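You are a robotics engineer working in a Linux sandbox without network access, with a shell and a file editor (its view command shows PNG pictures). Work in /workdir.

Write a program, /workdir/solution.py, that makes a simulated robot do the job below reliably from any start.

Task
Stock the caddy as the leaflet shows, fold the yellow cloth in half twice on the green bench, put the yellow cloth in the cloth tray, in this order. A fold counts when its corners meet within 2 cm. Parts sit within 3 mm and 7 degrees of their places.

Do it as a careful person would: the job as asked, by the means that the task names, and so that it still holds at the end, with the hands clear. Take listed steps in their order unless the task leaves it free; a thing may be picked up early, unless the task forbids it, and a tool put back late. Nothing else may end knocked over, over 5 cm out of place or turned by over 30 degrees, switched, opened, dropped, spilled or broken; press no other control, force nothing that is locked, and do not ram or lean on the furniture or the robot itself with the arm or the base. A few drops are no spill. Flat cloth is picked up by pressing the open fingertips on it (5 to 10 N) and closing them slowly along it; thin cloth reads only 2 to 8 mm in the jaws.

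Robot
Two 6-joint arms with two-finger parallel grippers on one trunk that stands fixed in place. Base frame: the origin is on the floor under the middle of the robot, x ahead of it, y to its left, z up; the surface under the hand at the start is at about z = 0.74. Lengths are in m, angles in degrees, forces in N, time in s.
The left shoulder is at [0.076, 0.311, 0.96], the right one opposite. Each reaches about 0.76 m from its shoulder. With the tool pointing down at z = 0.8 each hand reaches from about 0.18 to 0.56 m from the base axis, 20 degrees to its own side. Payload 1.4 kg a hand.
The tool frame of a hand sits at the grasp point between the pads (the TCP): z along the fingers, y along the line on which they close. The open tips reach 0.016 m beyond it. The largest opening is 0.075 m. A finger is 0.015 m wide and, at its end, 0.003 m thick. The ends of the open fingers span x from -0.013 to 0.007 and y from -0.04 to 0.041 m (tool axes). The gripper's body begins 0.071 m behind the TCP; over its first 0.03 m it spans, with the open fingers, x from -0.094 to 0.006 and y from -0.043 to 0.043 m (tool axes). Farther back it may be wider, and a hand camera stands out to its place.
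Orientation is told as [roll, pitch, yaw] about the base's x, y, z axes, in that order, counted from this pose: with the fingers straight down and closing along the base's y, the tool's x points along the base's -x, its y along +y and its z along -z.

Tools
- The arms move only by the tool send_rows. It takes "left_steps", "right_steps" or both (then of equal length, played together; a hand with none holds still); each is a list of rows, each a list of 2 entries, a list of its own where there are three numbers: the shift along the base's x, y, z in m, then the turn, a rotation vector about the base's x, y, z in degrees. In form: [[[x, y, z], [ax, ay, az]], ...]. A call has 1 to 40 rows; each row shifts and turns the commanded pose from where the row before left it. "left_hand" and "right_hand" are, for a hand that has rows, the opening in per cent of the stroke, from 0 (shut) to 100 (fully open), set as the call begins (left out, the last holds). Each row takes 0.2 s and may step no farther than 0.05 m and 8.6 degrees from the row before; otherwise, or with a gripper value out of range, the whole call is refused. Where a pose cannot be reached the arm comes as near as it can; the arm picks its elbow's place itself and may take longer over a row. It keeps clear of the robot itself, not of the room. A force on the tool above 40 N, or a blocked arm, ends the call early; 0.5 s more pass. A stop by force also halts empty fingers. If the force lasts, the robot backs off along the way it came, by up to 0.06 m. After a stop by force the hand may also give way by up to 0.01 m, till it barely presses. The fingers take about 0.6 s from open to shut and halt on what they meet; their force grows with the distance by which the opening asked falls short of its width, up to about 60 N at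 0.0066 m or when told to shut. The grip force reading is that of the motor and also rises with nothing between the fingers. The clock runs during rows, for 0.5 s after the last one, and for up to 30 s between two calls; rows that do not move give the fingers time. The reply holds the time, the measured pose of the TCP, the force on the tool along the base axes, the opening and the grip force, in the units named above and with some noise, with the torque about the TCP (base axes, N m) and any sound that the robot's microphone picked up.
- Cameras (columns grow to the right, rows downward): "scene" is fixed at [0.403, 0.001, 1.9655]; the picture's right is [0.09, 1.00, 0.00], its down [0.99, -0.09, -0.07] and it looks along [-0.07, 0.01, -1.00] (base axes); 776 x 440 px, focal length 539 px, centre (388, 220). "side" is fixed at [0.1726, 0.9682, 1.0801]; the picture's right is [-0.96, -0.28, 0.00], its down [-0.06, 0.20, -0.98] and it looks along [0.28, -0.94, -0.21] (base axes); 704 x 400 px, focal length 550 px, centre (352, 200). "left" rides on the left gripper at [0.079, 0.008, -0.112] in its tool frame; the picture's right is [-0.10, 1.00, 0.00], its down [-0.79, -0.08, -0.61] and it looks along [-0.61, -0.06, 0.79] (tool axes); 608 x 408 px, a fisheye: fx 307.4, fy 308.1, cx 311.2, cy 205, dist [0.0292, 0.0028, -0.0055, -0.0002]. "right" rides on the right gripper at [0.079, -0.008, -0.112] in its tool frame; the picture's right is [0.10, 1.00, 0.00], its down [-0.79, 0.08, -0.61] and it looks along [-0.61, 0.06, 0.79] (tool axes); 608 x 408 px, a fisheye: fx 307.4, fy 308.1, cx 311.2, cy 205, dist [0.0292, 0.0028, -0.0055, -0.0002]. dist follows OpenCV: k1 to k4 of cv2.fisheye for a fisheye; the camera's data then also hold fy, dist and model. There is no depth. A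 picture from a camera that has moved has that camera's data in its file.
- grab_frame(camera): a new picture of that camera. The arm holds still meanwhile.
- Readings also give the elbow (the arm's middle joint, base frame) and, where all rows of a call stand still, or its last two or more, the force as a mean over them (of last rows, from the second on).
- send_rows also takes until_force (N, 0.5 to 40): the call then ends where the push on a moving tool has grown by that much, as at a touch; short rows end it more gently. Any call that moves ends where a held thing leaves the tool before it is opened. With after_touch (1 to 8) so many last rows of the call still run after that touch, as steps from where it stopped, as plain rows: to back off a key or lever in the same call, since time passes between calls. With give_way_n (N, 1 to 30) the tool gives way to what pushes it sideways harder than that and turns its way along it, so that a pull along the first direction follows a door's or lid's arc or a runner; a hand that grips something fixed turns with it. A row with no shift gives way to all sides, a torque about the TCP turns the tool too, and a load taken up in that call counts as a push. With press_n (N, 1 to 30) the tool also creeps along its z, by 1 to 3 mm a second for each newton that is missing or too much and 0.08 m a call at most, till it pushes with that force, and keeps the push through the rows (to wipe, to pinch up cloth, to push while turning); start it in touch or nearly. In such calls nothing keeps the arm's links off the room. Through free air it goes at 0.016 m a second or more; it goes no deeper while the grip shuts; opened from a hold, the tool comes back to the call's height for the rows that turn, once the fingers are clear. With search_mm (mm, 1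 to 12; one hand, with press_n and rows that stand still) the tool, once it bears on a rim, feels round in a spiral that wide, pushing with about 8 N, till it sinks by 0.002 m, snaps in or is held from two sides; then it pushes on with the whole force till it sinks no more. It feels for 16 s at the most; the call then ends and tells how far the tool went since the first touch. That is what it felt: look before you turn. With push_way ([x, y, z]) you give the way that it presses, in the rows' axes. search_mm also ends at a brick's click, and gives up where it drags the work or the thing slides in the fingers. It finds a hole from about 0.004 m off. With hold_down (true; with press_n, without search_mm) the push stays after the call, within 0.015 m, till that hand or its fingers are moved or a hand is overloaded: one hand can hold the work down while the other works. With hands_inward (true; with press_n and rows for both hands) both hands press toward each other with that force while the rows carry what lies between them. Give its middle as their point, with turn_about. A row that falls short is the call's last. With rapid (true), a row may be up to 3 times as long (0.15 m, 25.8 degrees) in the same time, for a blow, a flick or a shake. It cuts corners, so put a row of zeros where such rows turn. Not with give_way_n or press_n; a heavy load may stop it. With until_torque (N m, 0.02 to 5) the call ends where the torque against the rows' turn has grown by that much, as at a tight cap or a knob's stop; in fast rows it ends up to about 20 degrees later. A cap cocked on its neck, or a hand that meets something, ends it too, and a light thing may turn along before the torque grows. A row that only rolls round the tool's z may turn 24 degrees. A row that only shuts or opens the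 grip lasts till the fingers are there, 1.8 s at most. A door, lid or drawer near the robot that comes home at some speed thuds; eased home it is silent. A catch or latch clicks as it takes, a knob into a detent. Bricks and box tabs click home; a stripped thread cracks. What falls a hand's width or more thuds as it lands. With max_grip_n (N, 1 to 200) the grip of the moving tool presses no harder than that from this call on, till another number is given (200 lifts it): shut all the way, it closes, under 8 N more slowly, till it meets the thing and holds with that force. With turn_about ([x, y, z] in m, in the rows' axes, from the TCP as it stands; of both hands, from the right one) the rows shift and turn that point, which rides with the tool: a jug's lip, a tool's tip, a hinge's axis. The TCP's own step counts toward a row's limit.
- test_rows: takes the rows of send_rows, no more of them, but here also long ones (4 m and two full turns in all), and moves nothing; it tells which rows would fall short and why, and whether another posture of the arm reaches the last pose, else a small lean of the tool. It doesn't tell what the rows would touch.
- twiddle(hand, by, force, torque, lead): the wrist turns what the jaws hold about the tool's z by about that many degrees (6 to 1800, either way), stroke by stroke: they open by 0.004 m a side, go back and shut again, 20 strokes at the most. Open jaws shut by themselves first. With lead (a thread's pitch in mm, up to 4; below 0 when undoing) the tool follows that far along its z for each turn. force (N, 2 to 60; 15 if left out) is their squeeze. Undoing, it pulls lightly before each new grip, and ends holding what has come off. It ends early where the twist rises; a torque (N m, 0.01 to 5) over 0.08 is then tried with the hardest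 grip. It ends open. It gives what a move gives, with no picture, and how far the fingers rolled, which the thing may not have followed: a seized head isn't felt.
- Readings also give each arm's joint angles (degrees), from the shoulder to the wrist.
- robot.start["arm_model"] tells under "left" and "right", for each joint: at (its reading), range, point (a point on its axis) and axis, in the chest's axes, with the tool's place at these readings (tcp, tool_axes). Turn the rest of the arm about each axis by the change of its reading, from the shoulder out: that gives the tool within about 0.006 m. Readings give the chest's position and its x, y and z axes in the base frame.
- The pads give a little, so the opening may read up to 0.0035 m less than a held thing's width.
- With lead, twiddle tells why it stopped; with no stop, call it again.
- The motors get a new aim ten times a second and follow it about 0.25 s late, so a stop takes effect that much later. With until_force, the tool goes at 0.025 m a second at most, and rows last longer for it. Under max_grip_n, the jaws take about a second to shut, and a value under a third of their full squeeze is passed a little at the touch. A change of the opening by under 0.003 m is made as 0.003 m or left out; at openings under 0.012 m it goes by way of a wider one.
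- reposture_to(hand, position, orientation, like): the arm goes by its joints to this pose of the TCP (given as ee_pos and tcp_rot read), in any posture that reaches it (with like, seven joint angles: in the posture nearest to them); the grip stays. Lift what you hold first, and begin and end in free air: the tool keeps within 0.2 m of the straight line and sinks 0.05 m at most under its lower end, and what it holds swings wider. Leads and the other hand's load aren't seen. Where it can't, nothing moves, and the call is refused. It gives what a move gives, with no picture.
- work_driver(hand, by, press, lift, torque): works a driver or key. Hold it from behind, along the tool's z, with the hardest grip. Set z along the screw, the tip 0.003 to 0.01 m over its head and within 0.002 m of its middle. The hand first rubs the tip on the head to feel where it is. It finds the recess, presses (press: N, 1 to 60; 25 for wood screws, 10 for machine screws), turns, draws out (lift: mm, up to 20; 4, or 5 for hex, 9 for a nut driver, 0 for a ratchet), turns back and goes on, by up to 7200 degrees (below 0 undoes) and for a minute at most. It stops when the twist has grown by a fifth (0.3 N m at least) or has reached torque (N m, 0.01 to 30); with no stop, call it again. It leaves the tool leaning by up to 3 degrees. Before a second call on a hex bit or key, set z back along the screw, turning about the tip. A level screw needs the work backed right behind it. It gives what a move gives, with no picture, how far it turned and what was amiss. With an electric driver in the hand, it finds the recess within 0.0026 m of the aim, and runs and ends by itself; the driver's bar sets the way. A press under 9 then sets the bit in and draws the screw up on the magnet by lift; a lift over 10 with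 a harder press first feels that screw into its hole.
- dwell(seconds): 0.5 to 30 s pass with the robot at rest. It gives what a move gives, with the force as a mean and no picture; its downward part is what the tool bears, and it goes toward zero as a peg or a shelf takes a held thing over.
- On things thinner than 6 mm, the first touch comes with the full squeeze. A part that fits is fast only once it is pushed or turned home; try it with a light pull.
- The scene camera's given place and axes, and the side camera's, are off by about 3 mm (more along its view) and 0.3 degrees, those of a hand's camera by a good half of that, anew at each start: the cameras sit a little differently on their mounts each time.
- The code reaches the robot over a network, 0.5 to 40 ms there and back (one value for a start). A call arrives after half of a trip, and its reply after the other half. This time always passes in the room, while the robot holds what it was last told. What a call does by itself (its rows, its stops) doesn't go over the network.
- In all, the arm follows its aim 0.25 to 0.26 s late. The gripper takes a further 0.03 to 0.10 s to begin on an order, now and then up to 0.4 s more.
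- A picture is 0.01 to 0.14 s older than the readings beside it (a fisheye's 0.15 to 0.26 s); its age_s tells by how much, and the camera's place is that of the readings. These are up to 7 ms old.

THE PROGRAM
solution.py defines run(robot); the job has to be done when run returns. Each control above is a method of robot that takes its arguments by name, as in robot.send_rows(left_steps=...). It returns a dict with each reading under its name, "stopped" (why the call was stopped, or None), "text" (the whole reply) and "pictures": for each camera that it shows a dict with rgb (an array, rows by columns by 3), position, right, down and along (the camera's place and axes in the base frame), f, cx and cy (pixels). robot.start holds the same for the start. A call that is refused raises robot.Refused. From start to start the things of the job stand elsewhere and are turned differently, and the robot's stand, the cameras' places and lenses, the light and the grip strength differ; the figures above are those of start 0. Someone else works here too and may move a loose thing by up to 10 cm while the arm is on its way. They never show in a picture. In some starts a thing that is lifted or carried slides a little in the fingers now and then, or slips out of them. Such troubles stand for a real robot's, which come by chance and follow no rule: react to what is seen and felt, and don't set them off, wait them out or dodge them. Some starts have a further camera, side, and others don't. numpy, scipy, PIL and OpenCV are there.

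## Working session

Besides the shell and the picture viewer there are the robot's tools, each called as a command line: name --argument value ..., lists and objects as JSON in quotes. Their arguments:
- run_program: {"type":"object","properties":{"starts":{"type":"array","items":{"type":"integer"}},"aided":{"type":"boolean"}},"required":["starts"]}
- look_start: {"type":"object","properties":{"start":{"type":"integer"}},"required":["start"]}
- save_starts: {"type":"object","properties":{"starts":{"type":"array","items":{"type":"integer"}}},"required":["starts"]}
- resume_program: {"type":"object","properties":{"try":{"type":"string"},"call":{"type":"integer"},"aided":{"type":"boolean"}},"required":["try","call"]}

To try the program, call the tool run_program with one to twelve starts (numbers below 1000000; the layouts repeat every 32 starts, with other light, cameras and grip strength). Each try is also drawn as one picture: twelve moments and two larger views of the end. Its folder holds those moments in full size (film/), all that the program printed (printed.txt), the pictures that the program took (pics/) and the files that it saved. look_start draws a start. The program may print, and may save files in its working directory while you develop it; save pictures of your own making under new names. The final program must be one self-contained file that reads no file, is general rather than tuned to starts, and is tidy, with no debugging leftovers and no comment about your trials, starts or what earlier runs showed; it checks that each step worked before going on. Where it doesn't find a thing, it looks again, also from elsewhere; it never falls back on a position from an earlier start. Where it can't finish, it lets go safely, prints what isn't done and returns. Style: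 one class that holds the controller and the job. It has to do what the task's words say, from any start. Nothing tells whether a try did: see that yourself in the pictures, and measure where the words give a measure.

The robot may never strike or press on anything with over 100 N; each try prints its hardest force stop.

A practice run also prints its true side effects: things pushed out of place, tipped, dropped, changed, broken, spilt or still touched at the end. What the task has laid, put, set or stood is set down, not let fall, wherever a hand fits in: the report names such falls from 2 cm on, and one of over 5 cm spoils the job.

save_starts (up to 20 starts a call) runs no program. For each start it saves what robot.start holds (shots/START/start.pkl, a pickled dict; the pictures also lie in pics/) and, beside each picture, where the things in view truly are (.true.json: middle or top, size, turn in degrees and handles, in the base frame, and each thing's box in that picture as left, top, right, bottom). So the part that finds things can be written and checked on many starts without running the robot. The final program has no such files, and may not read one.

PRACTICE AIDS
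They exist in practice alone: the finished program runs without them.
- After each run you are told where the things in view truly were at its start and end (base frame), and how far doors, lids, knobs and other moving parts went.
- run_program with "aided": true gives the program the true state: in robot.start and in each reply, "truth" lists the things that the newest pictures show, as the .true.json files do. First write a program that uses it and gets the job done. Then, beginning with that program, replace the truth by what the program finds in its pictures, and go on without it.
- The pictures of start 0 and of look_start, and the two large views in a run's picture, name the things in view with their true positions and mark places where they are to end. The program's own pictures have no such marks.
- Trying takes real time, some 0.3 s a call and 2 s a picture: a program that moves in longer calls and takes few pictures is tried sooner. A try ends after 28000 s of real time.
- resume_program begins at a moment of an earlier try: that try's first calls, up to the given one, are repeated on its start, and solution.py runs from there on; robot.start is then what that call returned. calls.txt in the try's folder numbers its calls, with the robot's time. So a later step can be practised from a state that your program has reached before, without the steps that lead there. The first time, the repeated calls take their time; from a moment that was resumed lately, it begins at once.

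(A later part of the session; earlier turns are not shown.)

```bash
cd /workdir; cat src/c_core.py
```

```text
# ---------------------------------------------------------------- the job

# Standard deviations of an arm's errors: joint offsets, play, sag for each m of lever,
# what wanders with the posture, and the twist of the camera on its mount.
ARM_DOUBT = np.array([[1.6 * DEG] * 6, [0.15 * DEG] * 5 + [0.4 * DEG], [0.01 * DEG] + [2.5 * DEG] * 2 + [6 * DEG] * 3,
                      [0.2 * DEG] * 6, [1.5 * MM] * 3 + [0.2 * DEG] * 3])
USUAL_PLAY = np.array([0.25, 0.1, 0.15, 0.15, 0.2, 0.3]) * DEG
SCENE_DOUBT = np.array([3 * MM, 3 * MM, 6 * MM] + [0.3 * DEG] * 3)
HAND_WEIGHT_AT = np.array([-0.035, 0.0, -0.1])
SHEET, HANG, TRAIL, INSET = 0.296, 0.17, 0.18, 0.02
TIP = FINGER_TIP * UP
P = dict(op=0.045, op2=0.045, op3=0.04, f=7, stretch=0.015, low=0.008, bias=0.0, shift=0.0, inset=0.02, roll=0)
STILL = [[0.0] * 3] * 2
# Grasps as (the fingers' tilt against the item's axis in degrees, how far the TCP stays off that axis in mm).
UPRIGHT_GRASPS = [(tilt, 0) for tilt in (10, 0, 16, 22, 28, 32, 36, 40, 44, 48, 54)]
LYING_GRASPS = [(tilt, back) for back in (2, 6, 10, 14) for tilt in (58, 64, -50, -56, 90, -90)]


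class Job:
    """Moves the arms, keeps track of the things, and does the steps of the job.

    A step that goes wrong raises RuntimeError; the loop round it looks again and tries anew.
    """

    def __init__(self, robot):
        self.robot = robot
        sizes = {"scene": 6, **dict.fromkeys(HANDS, ARM_DOUBT.size), **dict.fromkeys(KINDS, 6)}
        ends = np.cumsum(list(sizes.values()))
        self.slot = {name: slice(end - size, end) for (name, size), end in zip(sizes.items(), ends)}
        self.errors = np.zeros(ends[-1])
        self.doubt = np.diag(np.r_[SCENE_DOUBT, ARM_DOUBT.ravel(), ARM_DOUBT.ravel(), np.zeros(6 * len(KINDS))] ** 2)
        pictures = robot.start["pictures"]
        self.scene_pose = camera_pose(pictures["scene"])
        self.tone = dict.fromkeys(("scene", *HANDS), np.array([-0.2, -0.18, 4.6], np.float32))
        self.arms, self.things, self.leaflet, self.view, self.overview = {}, {}, None, None, None
        for hand in HANDS:
            tool = read_tool(robot.start, hand)
            q = inverse(hand, tool)
            self.arms[hand] = Bag(q=q, aim=tool, way=np.zeros(6), slack=np.zeros(6), opening=STROKE,
                                  mount=inv(tool) @ camera_pose(pictures[hand]))
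            self.errors[self.slot[hand]].reshape(5, 6)[1] = USUAL_PLAY
            self.note_joints(hand, q)

    # ---- where things are

    def link_error(self, hand, errors, slack, lever):
        offset, play, sag, wander, _ = errors[self.slot[hand]].reshape(5, 6)
        return offset - play * slack + sag * lever + wander

    def joints(self, hand, errors=None):
        """The true joint angles of an arm."""
        arm = self.arms[hand]
        return arm.q + self.link_error(hand, self.errors if errors is None else errors, arm.slack, arm.lever)

    def frame(self, name, errors=None):
        """The true pose of a hand's tool or of a thing; None is the base."""
        errors = self.errors if errors is None else errors
        if name is None:
            return np.eye(4)
        if name in HANDS:
            return forward(name, self.joints(name, errors))
        thing = self.things[name]
        return self.frame(thing.parent, errors) @ thing.local @ nudge(errors[self.slot[name]])

    def eye(self, camera, errors=None):
        errors = self.errors if errors is None else errors
        mounted = self.scene_pose if camera == "scene" else self.frame(camera, errors) @ self.arms[camera].mount
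        return mounted @ nudge(errors[self.slot[camera]][-6:])

    def sensitivity(self, function, *names):
        """How the pose that function makes of the errors twists with each one that bears on the names."""
        columns, names = set(), list(names)
        for name in filter(None, names):
            columns.update(range(len(self.errors))[self.slot[name]])
            names += [self.things[name].parent] if name in self.things else []
        now, matrix = function(self.errors), np.zeros((6, len(self.errors)))
        for column in columns:
            step = inv(now) @ function(self.errors + 1e-6 * (np.arange(len(self.errors)) == column))
            matrix[:, column] = step[[0, 1, 2, 2, 0, 1], [3, 3, 3, 1, 2, 0]] / 1e-6
        return matrix

    def enter(self, name, parent, frame, doubt):
        """Starts afresh on a thing that is at about this pose."""
        slot = self.slot[name]
        self.things[name] = Bag(parent=parent, local=inv(self.frame(parent)) @ frame)
        self.errors[slot] = self.doubt[slot] = self.doubt[:, slot] = 0
        self.doubt[slot, slot] = doubt

    def attach(self, name, parent):
        """From now on the thing rides with a hand or the caddy, or with None stands on the bench."""
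        def local(errors):
            return inv(self.frame(parent, errors)) @ self.frame(name, errors)

        change = np.eye(len(self.errors))
        change[self.slot[name]] = self.sensitivity(local, name, parent)
        self.things[name] = Bag(parent=parent, local=local(self.errors))
        self.errors[self.slot[name]] = 0
        self.doubt = change @ self.doubt @ change.T

    def loosen(self, name, doubt):
        self.doubt[self.slot[name], self.slot[name]] += doubt

    def bodies(self, *but):
        return [(KINDS[name], self.frame(name)) for name in self.things if name not in but]

    def children(self, parent):
        return [name for name, thing in self.things.items() if thing.parent == parent]

    # ---- looking

    def measure(self, camera, name, extra=None):
        """Fits a thing to the newest picture and, if that convinces, learns from it.

        extra is further doubt about the thing's pose, which is kept only if the fit convinces.
        """
        def relative(errors):
            return inv(self.eye(camera, errors)) @ self.frame(name, errors)

        kind, view, frame = KINDS[name], self.view, self.frame(name)
        view.pose = self.eye(camera)
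        sight = apply(inv(frame), view.pose[:3, 3]) - kind.middle
        if norm(project(view, apply(frame, kind.middle)) - view.centre) > 420 or camera in HANDS and norm(sight) > 0.42:
            return None
        extra = np.zeros((6, 6)) if extra is None else extra
        matrix = self.sensitivity(relative, camera, name)
        blur = 0.3 * norm(sight) / view.focal[0]
        flaw = np.diag([blur ** 2] * 3 + [(blur / kind.reach) ** 2] * 3)
        flaw[:3, :3] += np.outer(sight, sight) * (blur / kind.reach) ** 2 * 4
        prior = matrix @ self.doubt @ matrix.T + extra + flaw
        fit = register(view, kind, frame, prior, self.bodies(name))
        if convincing(fit) and fit.surprise < 6:
            self.loosen(name, extra)
            gain = self.doubt @ matrix.T @ inv(prior)
            linear = relative(self.errors) @ nudge(fit.twist)
            self.errors += gain @ fit.twist
            self.errors += gain @ (difference(relative(self.errors), linear) - flaw @ inv(prior) @ fit.twist)
            self.doubt -= gain @ (prior - fit.covariance) @ gain.T
            self.doubt = (self.doubt + self.doubt.T) / 2
            view.seen[name], view.pose = fit, self.eye(camera)
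        return fit

    def look(self, camera):
        """Takes a picture and measures the known things in it. Gives the names of those seen."""
        picture = self.robot.grab_frame(camera=camera)["pictures"][camera]
        if camera in HANDS:
            self.note_joints(camera, inverse(camera, camera_pose(picture) @ inv(self.arms[camera].mount)))
        view = self.view = view_of(picture, self.tone[camera])
        self.tone[camera], view.pose, view.seen, view.camera = view.tone, self.eye(camera), {}, camera
        hulls = [self.leaflet] if camera == "scene" and self.leaflet is not None else []
        for hand, arm in self.arms.items():
            if hand == camera:
                view.shade = 0.8
                own = hand_hulls(arm.gap)
                hulls += [apply(self.frame(hand), hull) for hull in own[:1] + own[len(HAND_BOXES):]]
            else:
                hulls += arm_hulls(hand, self.joints(hand), arm.gap)
        mask_out(view, hulls)
        for name in KINDS:
            if name in self.things and self.things[name].parent in HANDS:
                self.measure_held(camera, name)
            elif name in self.things:
                self.measure(camera, name, resting_doubt(self.frame(name), 0.25 * MM, 0.1 * DEG, tipping=0))
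        return set(view.seen)

    def measure_held(self, camera, name):
        """Measures a thing in the fingers, allowing for ever larger slides until a fit convinces."""
        if camera != self.things[name].parent:
            return
        closing = self.frame(name)[:3, :3].T @ self.frame(camera)[:3, 1]
        grip = apply(inv(self.frame(name)), self.frame(camera)[:3, 3])
        pivoting = np.r_[np.cross(grip, closing), closing]
        for slide, swing in ((0.5 * MM, 0.7 * DEG), (4 * MM, 4 * DEG), (8 * MM, 10 * DEG)):
            extra = np.diag(np.square([0.3 * slide] * 2 + [slide] + [0.2 * swing] * 3))
            self.measure(camera, name, extra + np.outer(pivoting, pivoting) * swing ** 2)
            if name in self.view.seen:
                return

    def find(self, name, within=None, lying=False, better_than=0.0):
        """Searches the newest picture for a thing on the bench: everywhere, or within a distance of its last place."""
        step = (8 if name in ("caddy", "tray") else 5) * MM
        if within is not None:
            places = apply(self.frame(name), KINDS[name].middle)[:2] + lattice(*[np.arange(-within, within, step)] * 2)
        else:
            places = lattice(np.arange(0.18, 0.82, step), np.arange(-0.78 if name == "tray" else -0.2, 0.75, step))
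        if self.leaflet is not None:
            behind = unit(self.leaflet[2] - self.leaflet[0])[:2]
            places = places[(places - self.leaflet[0, :2]) @ behind < -0.01]
        fit = detect(self.view, KINDS[name], places, self.bodies(name, *self.children(name)), lying)
        if fit is None or fit.quality < better_than:
            return False
        yaw = 0 if KINDS[name].round and not lying else 5 * DEG
        self.enter(name, None, fit.pose, resting_doubt(fit.pose, 10 * MM, yaw))
        self.measure(self.view.camera, name)
        return True

    # ---- moving

    def note_joints(self, hand, q, turned_at=None):
        """Takes in a new reading of the motors; turned_at is where each one last set out in its present way."""
        arm, wander = self.arms[hand], self.slot[hand].start + 18 + np.arange(6)
        play = np.maximum(self.errors[self.slot[hand]][6:12], 0.1 * DEG)
        since, slack = turned_at or (arm.q, arm.slack)
        kept = np.exp(-norm(q - arm.q) / (30 * DEG))
        self.errors[wander] *= kept
        self.doubt[wander] *= kept
        self.doubt[:, wander] *= kept
        self.doubt[wander, wander] += (1 - kept ** 2) * ARM_DOUBT[3] ** 2 + (0.05 * DEG) ** 2
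        arm.q, arm.slack = q, np.clip(slack + (q - since) / play, -1, 1)
        arm.lever = -levers(hand, q, HAND_WEIGHT_AT)[:, 2]
        arm.gap = getattr(arm, "gap", STROKE)

    def note_reply(self, reply, turned_at=None):
        for hand, arm in self.arms.items():
            self.note_joints(hand, inverse(hand, read_tool(reply, hand)), (turned_at or {}).get(hand))
            arm.gap, arm.force = reply[hand + "_finger_gap"], np.array(reply[hand + "_ft_force"])

    def take_aim(self, hand):
        """Makes the commanded pose, which is unknown at first and after a stop, the present one."""
        arm = self.arms[hand]
        arm.aim = forward(hand, arm.q)
        angles = Rotation.from_matrix(arm.aim[:3, :3] @ FINGERS_DOWN).as_euler("xyz", degrees=True)
        try:
            self.note_reply(self.robot.reposture_to(hand=hand, position=arm.aim[:3, 3].tolist(), orientation=angles.tolist()))
        except self.robot.Refused:
            pass

    def send(self, rows, turned_at=None, **options):
        """Plays rows, given for each hand. A call that ends early is a setback."""
        for first in range(0, len(next(iter(rows.values()))), 40):
            reply = self.robot.send_rows(**{hand + "_steps": steps[first:first + 40] for hand, steps in rows.items()},
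                                         **options)
            trouble = reply["stopped"] or next((line for line in reply["text"].split("\n") if "out of reach" in line), None)
            if trouble:
                self.note_reply(reply)
                for hand in rows:
                    self.take_aim(hand)
                raise RuntimeError(trouble)
        self.note_reply(reply, turned_at)

    def follow(self, paths, pace=0.04, push=None, pushing=False, settle=1, **options):
        """Moves the hands together through equally many true joint angles, by at most pace in a row.

        The commands lead the joints by their friction and play. push is a force, and the point
        in the tool's frame where it acts, that the hands are to bear on something at the end.
        """
        aims, turned_at = {}, {}
        for hand, path in paths.items():
            arm, before = self.arms[hand], self.joints(hand)
            since, slack, aims[hand] = arm.q.copy(), arm.slack.copy(), [arm.aim]
            for q in path:
                way = np.clip(arm.way + (q - before) / (0.08 * DEG), -1, 1)
                motors = q - self.link_error(hand, self.errors, way, -levers(hand, q, HAND_WEIGHT_AT)[:, 2])
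                turning = (way * arm.way < 0) & (q is not path[0])
                since[turning], slack[turning] = (before - q + motors)[turning], arm.way[turning]
                arm.way, before = way, q
                lead = JOINT_LAG * way
                if push is not None and (pushing or q is path[-1]):
                    lead = lead + levers(hand, q, push[1]) @ push[0] / JOINT_STIFFNESS
                aims[hand].append(forward(hand, motors + lead))
            arm.aim, turned_at[hand] = aims[hand][-1], (since, slack)
        rows = {hand: [] for hand in paths}
        for k in range(len(next(iter(paths.values())))):
            steps = {hand: row_between(aims[hand][k], aims[hand][k + 1]) for hand in paths}
            count = int(max(max(norm(shift) / pace, norm(spin) / 8) for shift, spin in steps.values())) + 1
            for hand, step in steps.items():
                rows[hand] += [(step / count).tolist()] * count
        self.send({hand: steps + [STILL] * settle for hand, steps in rows.items()}, turned_at, **options)

    def move(self, goals, **options):
        """Moves the hands straight to true poses."""
        count = int(max(norm(goal[:3, 3] - self.frame(hand)[:3, 3]) for hand, goal in goals.items()) / 0.03) + 1
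        self.follow({hand: straight(hand, self.frame(hand), goal, count) for hand, goal in goals.items()}, **options)

    def grip(self, openings, force=200, rows=2):
        for hand, opening in openings.items():
            self.arms[hand].opening = min(opening, STROKE)
        self.send({hand: [STILL] * rows for hand in openings}, max_grip_n=force,
                  **{hand + "_hand": 100 * self.arms[hand].opening / STROKE for hand in openings})

    def obstacles(self, *but):
        """Points on everything that stands on the bench."""
        points = [apply(self.frame(name), KINDS[name].points) for name, thing in self.things.items()
                  if name not in but and thing.parent not in HANDS]
        if self.leaflet is not None:
            points += [midpoints(low, high, 0.02) for low, high in
                       zip(np.linspace(*self.leaflet[:2], 22), np.linspace(*self.leaflet[2:], 22))]
        return np.concatenate(points + [np.zeros((1, 3))])

    def room(self, hand, tool, obstacles):
        """The clearance of a hand, and of what it carries, at a pose."""
        near = obstacles[norm(obstacles - tool[:3, 3], axis=1) < 0.22]
        gaps = [hand_distance(apply(inv(tool), near), self.arms[hand].gap).min(initial=1),
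                apply(tool, HAND_CORNERS)[:, 2].min() - TABLE]
        for name in self.children(hand):
            carried = tool @ inv(self.frame(hand)) @ self.frame(name)
            gaps += [distance(KINDS[name].shape, apply(inv(carried), near)).min(initial=1),
                     apply(carried, KINDS[name].points)[:, 2].min() - TABLE]
        return min(gaps)

    def way_to(self, hand, goal):
        """Joint angles up from here, across as low as is clear of the things, and down to the goal."""
        start, obstacles, best = self.frame(hand), self.obstacles(), None
        for height in np.arange(min(start[2, 3], goal[2, 3]), 1.06, 0.02):
            ends = [shifted(end, max(height - end[2, 3], 0) * UP) for end in (start, goal)]
            first, last = (inverse(hand, end) for end in ends)
            across = np.linspace(first, last, int(abs(last - first).max() / (5 * DEG)) + 2)
            tools = [forward(hand, q) for q in across]
            spare = min(min(self.room(hand, tool, obstacles) - 0.022, body_margin(hand, tool) + 0.005) for tool in tools)
            if best is None or spare > best[0]:
                rise = straight(hand, start, ends[0]) if height > start[2, 3] else []
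                descent = straight(hand, ends[1], goal) if height > goal[2, 3] else []
                best = spare, rise + list(across[1:]) + descent
            if spare > 0:
                break
        return best[1]

    def travel(self, goals):
        """Takes the hands to true poses over everything that stands in between."""
        paths = {hand: self.way_to(hand, goal) for hand, goal in goals.items()}
        count = max(len(path) for path in paths.values())
        self.follow({hand: path + [path[-1].copy() for _ in range(count - len(path))] for hand, path in paths.items()})

    def park(self, *hands):
        """Draws the hands back beside the shoulders: out of the scene camera's way, yet clear of the wall on the right."""
        headings = {"left": 80 * DEG, "right": -52 * DEG}
        self.travel({hand: pose(SHOULDER[hand] + 0.23 * heading_vector(headings[hand]) + 0.02 * UP,
                                leaning(headings[hand], 10 * DEG)) for hand in hands})

    def peer(self, hand, place, side=0.0):
        """Looks at a place on the bench from above, with the fingers just beyond it and out of the way."""
        toward = place - SHOULDER[hand]
        tilt, short = (np.interp(norm(toward[:2]), (0.42, 0.62), span) for span in ((10 * DEG, 30 * DEG), (0.03, 0.12)))
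        heading = bearing(toward) + side
        position = SHOULDER[hand] + np.clip(norm(toward[:2]) - short, 0.25, 0.55) * heading_vector(heading) - 0.04 * UP
        self.travel({hand: pose(position, leaning(heading, tilt))})
        return self.look(hand)
```

```bash
cd /workdir; cat src/d_caddy.py
```

```text
    # ---- finding the things

    def look_from_above(self):
        """Parks the arms and brings all that the scene camera shows up to date."""
        self.park(*HANDS)
        seen = self.look("scene")
        for name in KINDS:
            if name in self.things and name not in seen and self.things[name].parent is None:
                self.find(name, within=0.14) or self.find(name)
            elif name not in self.things:
                self.find(name)
            if name == "tray" and self.leaflet is None:
                self.leaflet = find_leaflet(self.view, self.bodies())
                mask_out(self.view, [] if self.leaflet is None else [self.leaflet])
        self.overview = self.view

    def search_for(self, name):
        """Finds a thing that is not where it was: from above, then with a hand from several sides."""
        hand = "right" if name == "tray" else "left"
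        last = self.frame(name)[:3, 3] if name in self.things else None
        if name in ITEMS:
            self.things.pop(name, None)
        if not self.children(hand):
            self.look_from_above()
            if name in self.view.seen or name in ITEMS and self.find(name, lying=True):
                return
        places = [] if last is None else [(last, 0.0), (last, 0.35), (last, -0.35)]
        places += [(SHOULDER[hand] + reach * heading_vector(angle * DEG), 0.0)
                   for reach in (0.3, 0.5) for angle in (30, 0, -20 if hand == "right" else -30)]
        for place, side in places:
            if name in self.peer(hand, place, side) or self.find(name) or name in ITEMS and self.find(name, lying=True):
                return
        raise RuntimeError(f"the {name} is nowhere to be seen")

    def confirm(self, hand, name):
        """Looks with a hand. True if the thing is where it was thought, False if it had to be found anew."""
        lying = not self.upright(name)
        if name in self.look(hand):
            quality = self.view.seen[name].quality
            return name not in ITEMS or quality > 0.7 or not self.find(name, 0.015, lying, better_than=quality + 0.1)
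        if not self.find(name, 0.14, lying):
            self.search_for(name)
        return False

    def upright(self, name):
        return self.frame(name)[2, 2] > 0.9

    # ---- choosing how to hold an item

    def socket(self, name):
        return self.frame("caddy") @ pose(np.r_[ITEMS[name].socket, FLOOR] * MM)

    @staticmethod
    def width(name, grasp):
        """An item's width between the fingers, which grasp it at this pose in its own frame."""
        kind = ITEMS[name]
        return 2 * (kind.half.max() if kind.round else abs(grasp[:2, 1]) @ kind.half)

    def best_placing(self, name, seat, grasp, obstacles):
        """The least strain with which a grasp sets an item on a seat, and the item's turn about its axis for that."""
        spins = [pose(rotation=rot_z(angle * DEG)) for angle in range(0, 360, 10 if ITEMS[name].round else 180)]
        strains = [strain_of("left", seat @ spin @ grasp, self.width(name, grasp) + 8 * MM, obstacles) for spin in spins]
        return min(strains), spins[np.argmin(strains)]

    @staticmethod
    def grasps(name, upright):
        """Groups of grasps in an item's frame, which hold it alike but for its symmetry, each with its strain."""
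        kind = ITEMS[name]
        for hold, (tilt, back) in itertools.product(kind.holds, UPRIGHT_GRASPS if upright else LYING_GRASPS):
            for headings in [np.arange(0, 360, 10)] if kind.round else [(0, 180), (90, 270)]:
                group = [pose((hold * UP - back * np.sign(tilt) * heading_vector(heading * DEG)) * MM,
                              leaning(heading * DEG, tilt * DEG)) for heading in headings]
                if hand_distance(apply(inv(group[0]), kind.points), STROKE).min() > 2 * MM:
                    yield group, (((tilt - 12) / 35) ** 2 if upright else (back / 8) ** 2) + abs(hold - kind.holds[0]) / 8

    def plan(self, name, start, seat):
        """The least strain with which an item goes from start to seat in one grasp, and that grasp."""
        obstacles = self.obstacles(name)
        best = Bag(strain=np.inf, grasp=None, seat=seat)
        for group, strain in self.grasps(name, min(start[2, 2], seat[2, 2]) > 0.9):
            if strain < best.strain:
                strain += self.best_placing(name, seat, group[0], obstacles)[0]
            if strain < best.strain:
                opening = self.width(name, group[0]) + 16 * MM
                strains = [strain + strain_of("left", start @ grasp, opening, obstacles) for grasp in group]
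                if min(strains) < best.strain:
                    best.strain, best.grasp = min(strains), group[np.argmin(strains)]
        return best

    def free_spots(self, name):
        """A few places on the bench, apart from each other, where the left hand has room to set an item down."""
        places = lattice(np.arange(0.2, 0.7, 0.02), np.arange(-0.2, 0.7, 0.02))
        room = np.minimum(room_map(self.overview, "bench")(places) + 0.025, 0.1)
        room = np.minimum(room, cKDTree(self.obstacles(name)[:, :2]).query(places)[0])
        reach = norm(places - SHOULDER["left"][:2], axis=1)
        merit = np.where((room > 0.055) & (places[:, 0] > 0.25) & (reach < 0.5), room - 0.3 * abs(reach - 0.36), -1)
        spots = []
        while len(spots) < 3 and merit.max() > -1:
            spots.append(np.r_[places[merit.argmax()], 0])
            merit[norm(places - spots[-1][:2], axis=1) < 0.1] = -1
        return spots

    def stopovers(self, name, lying=False):
        """Poses on the bench, each with the strain that it takes to get the item from there into its socket."""
        options = []
        for spot in self.free_spots(name):
            standing = [shifted(frame, spot) for frame in resting(ITEMS[name], False)[::4]]
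            standing = [(seat, self.plan(name, seat, self.socket(name)).strain) for seat in standing]
            if lying:
                seat, strain = min(standing, key=lambda option: option[1])
                laid = [shifted(frame, spot) for frame in resting(ITEMS[name], True)[::3]]
                standing = [(frame, strain + self.plan(name, frame, seat).strain) for frame in laid]
            options += [option for option in standing if option[1] < np.inf]
        return options

    def route(self, name):
        """The next move of an item: into its socket if that is easy, else to a stopover on the bench."""
        start = self.frame(name)
        direct = self.plan(name, start, self.socket(name))
        moves = [(direct.strain, Bag(grasp=direct.grasp, seat=None))] if self.upright(name) else []
        for lying in (False,) if self.upright(name) else (False, True):
            if min((strain for strain, _ in moves), default=np.inf) > (8 if self.upright(name) else 30):
                for seat, onward in self.stopovers(name, lying):
                    move = self.plan(name, start, seat)
                    moves.append((move.strain + onward + 4, move))
        strain, move = min(moves, key=lambda option: option[0], default=(np.inf, None))
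        if strain == np.inf:
            raise RuntimeError(f"there is no way to take hold of the {name}")
        return move

    # ---- stocking the caddy

    def held(self, name):
        """The left tool's pose in the frame of an item."""
        return inv(self.frame(name)) @ self.frame("left")

    def pick(self, name, grasp):
        """Takes an item off the bench. False if it has moved meanwhile, so that the grasp must be chosen anew."""
        def goal(height):
            return shifted(self.frame(name) @ grasp, height * UP)

        width, planned = self.width(name, grasp), goal(0)
        self.grip({"left": width + 16 * MM})
        self.travel({"left": goal(0.075)})
        for height in (0.04, 0.0):
            if not self.confirm("left", name) or norm(goal(0)[:3, 3] - planned[:3, 3]) > 0.012:
                return False
            self.move({"left": goal(height)}, pace=0.015)
        for _ in range(3):
            if name not in self.look("left"):
                raise RuntimeError(f"the {name} is not between the fingers")
            if norm(goal(0)[:3, 3] - self.frame("left")[:3, 3]) < 3.5 * MM:
                break
            self.move({"left": goal(0)})
        self.grip({"left": 0}, force=ITEMS[name].squeeze, rows=5)
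        if not 0.7 * width - 2 * MM < self.arms["left"].gap < width + 5 * MM:
            raise RuntimeError(f"the fingers did not close on the {name}")
        self.attach(name, "left")
        closing = self.held(name)[:3, 1]
        self.things[name].local[1, 3] -= apply(inv(self.held(name)), self.held(name)[2, 3] * UP)[1]
        self.loosen(name, np.diag(np.square([0.5 * MM] * 3 + [1.5 * DEG] * 2 + [2 * DEG * (not ITEMS[name].round)]))
                    + np.outer(*[np.r_[closing * 2 * MM, 0, 0, 0]] * 2))
        self.look("left")
        self.move({"left": shifted(self.frame("left"), 0.03 * UP)}, pace=0.015)
        self.check_hold(name)
        return True

    def check_hold(self, name):
        """Looks with the left hand, makes sure that it still holds the item, and gives the names of the things seen."""
        for _ in range(2):
            seen = self.look("left")
            if name in seen and self.arms["left"].gap > ITEMS[name].half.min():
                return seen
        raise RuntimeError(f"the {name} has slipped")

    def let_go(self, name, parent, seat):
        """Opens the fingers from an item that rests on a seat, and draws them up."""
        self.grip({"left": self.width(name, self.held(name)) + 8 * MM}, rows=3)
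        self.enter(name, parent, seat, resting_doubt(seat, (0.7 if parent else 3) * MM, 1 * DEG))
        self.move({"left": shifted(self.frame("left"), 0.06 * UP)}, pace=0.015)
        if name not in self.look("left") and name not in self.look("left"):
            raise RuntimeError(f"the {name} did not stay where it was put")

    def set_down(self, name, seat=None):
        """Sets the held item on the bench, by default where it is easiest to carry on from."""
        options = [(seat, 0)] if seat is not None else self.stopovers(name) or self.stopovers(name, lying=True)
        placings = [(*self.best_placing(name, seat, self.held(name), self.obstacles()), seat, onward)
                    for seat, onward in options]
        strain, spin, seat, _ = min(placings, key=lambda placing: placing[0] + placing[3], default=[np.inf] * 4)
        if strain == np.inf:
            raise RuntimeError(f"there is no room to set the {name} down")
        self.travel({"left": shifted(seat @ spin, 0.03 * UP) @ self.held(name)})
        for height in (0.008, -0.002):
            self.check_hold(name)
            self.move({"left": shifted(seat @ spin, height * UP) @ self.held(name)}, pace=0.008)
        self.check_hold(name)
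        self.let_go(name, None, shifted(seat @ spin, (self.frame(name) - seat)[:3, 3] * (1, 1, 0)))

    def insert(self, name):
        """Puts the held item into its socket, or on the bench if the socket cannot be reached with this hold."""
        def lower(height, pace):
            self.move({"left": shifted(self.socket(name) @ spin, height * UP) @ self.held(name)}, pace=pace)
            if "caddy" not in self.check_hold(name) and "caddy" not in self.check_hold(name):
                raise RuntimeError("the caddy has been moved")
            return apply(inv(self.socket(name)), self.frame(name)[:3, 3])

        depth = (RIM - FLOOR) * MM
        strain, spin = self.best_placing(name, self.socket(name), self.held(name), self.obstacles())
        if strain == np.inf:
            return self.set_down(name)
        self.travel({"left": shifted(self.socket(name) @ spin, (depth + 0.03) * UP) @ self.held(name)})
        if not self.confirm("left", "caddy"):
            return
        for _ in range(8):
            if norm(lower(depth + 0.005, 0.012)[:2]) < 4 * MM and lower(depth - 0.009, 0.006)[2] < depth - 0.005:
                break
            lower(depth + 0.015, 0.012)
        else:
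            raise RuntimeError(f"the {name} does not enter its socket")
        if not any(lower(-push, 0.008)[2] < 2.5 * MM for push in (0.002, 0.005, 0.008)):
            raise RuntimeError(f"the {name} does not reach the bottom of its socket")
        self.let_go(name, "caddy", self.socket(name) @ spin)

    def stocked(self, name):
        return name in self.things and self.things[name].parent == "caddy"

    def regain(self, name):
        """After a setback: lifts the hand clear, and finds out whether it still holds the item or where that is."""
        holding = self.children("left") and self.arms["left"].gap > ITEMS[name].half.min()
        if not holding:
            self.grip({"left": min(self.arms["left"].gap + 12 * MM, STROKE)})
        self.move({"left": shifted(self.frame("left"), 0.035 * UP)}, pace=0.015)
        if holding:
            return
        self.enter(name, "caddy", self.socket(name), resting_doubt(self.socket(name), 0.7 * MM, 1 * DEG))
        self.peer("left", self.socket(name)[:3, 3])
        if not convincing(self.view.seen.get(name), 0.5):
            self.search_for(name)

    def stock(self, name):
        """Brings an item into its socket from wherever it is."""
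        upset = False
        for _ in range(8):
            try:
                if upset:
                    upset = False
                    self.regain(name)
                if name not in self.things:
                    self.search_for(name)
                if self.stocked(name):
                    return True
                if self.children("left"):
                    self.insert(name)
                    continue
                move = self.route(name)
                if self.pick(name, move.grasp) and move.seat is not None:
                    self.set_down(name, move.seat)
            except RuntimeError as trouble:
                print(f"{name}: {trouble}")
                upset = True
        return self.stocked(name) and not upset

    def stock_caddy(self):
        """Stocks the caddy in the leaflet's steps. Within a step the far sockets come first, which leaves most room."""
        self.look_from_above()
        for name in KINDS:
            if name not in self.things:
                self.search_for(name)
        for side in (0.3, -0.3):
            self.peer("left", self.frame("caddy")[:3, 3], side)
        for step in LEAFLET_STEPS:
            for name in sorted(step, key=lambda name: -norm(self.socket(name)[:2, 3] - SHOULDER["left"][:2])):
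                if not self.stock(name):
                    raise RuntimeError(f"the {name} is not in the caddy")
```

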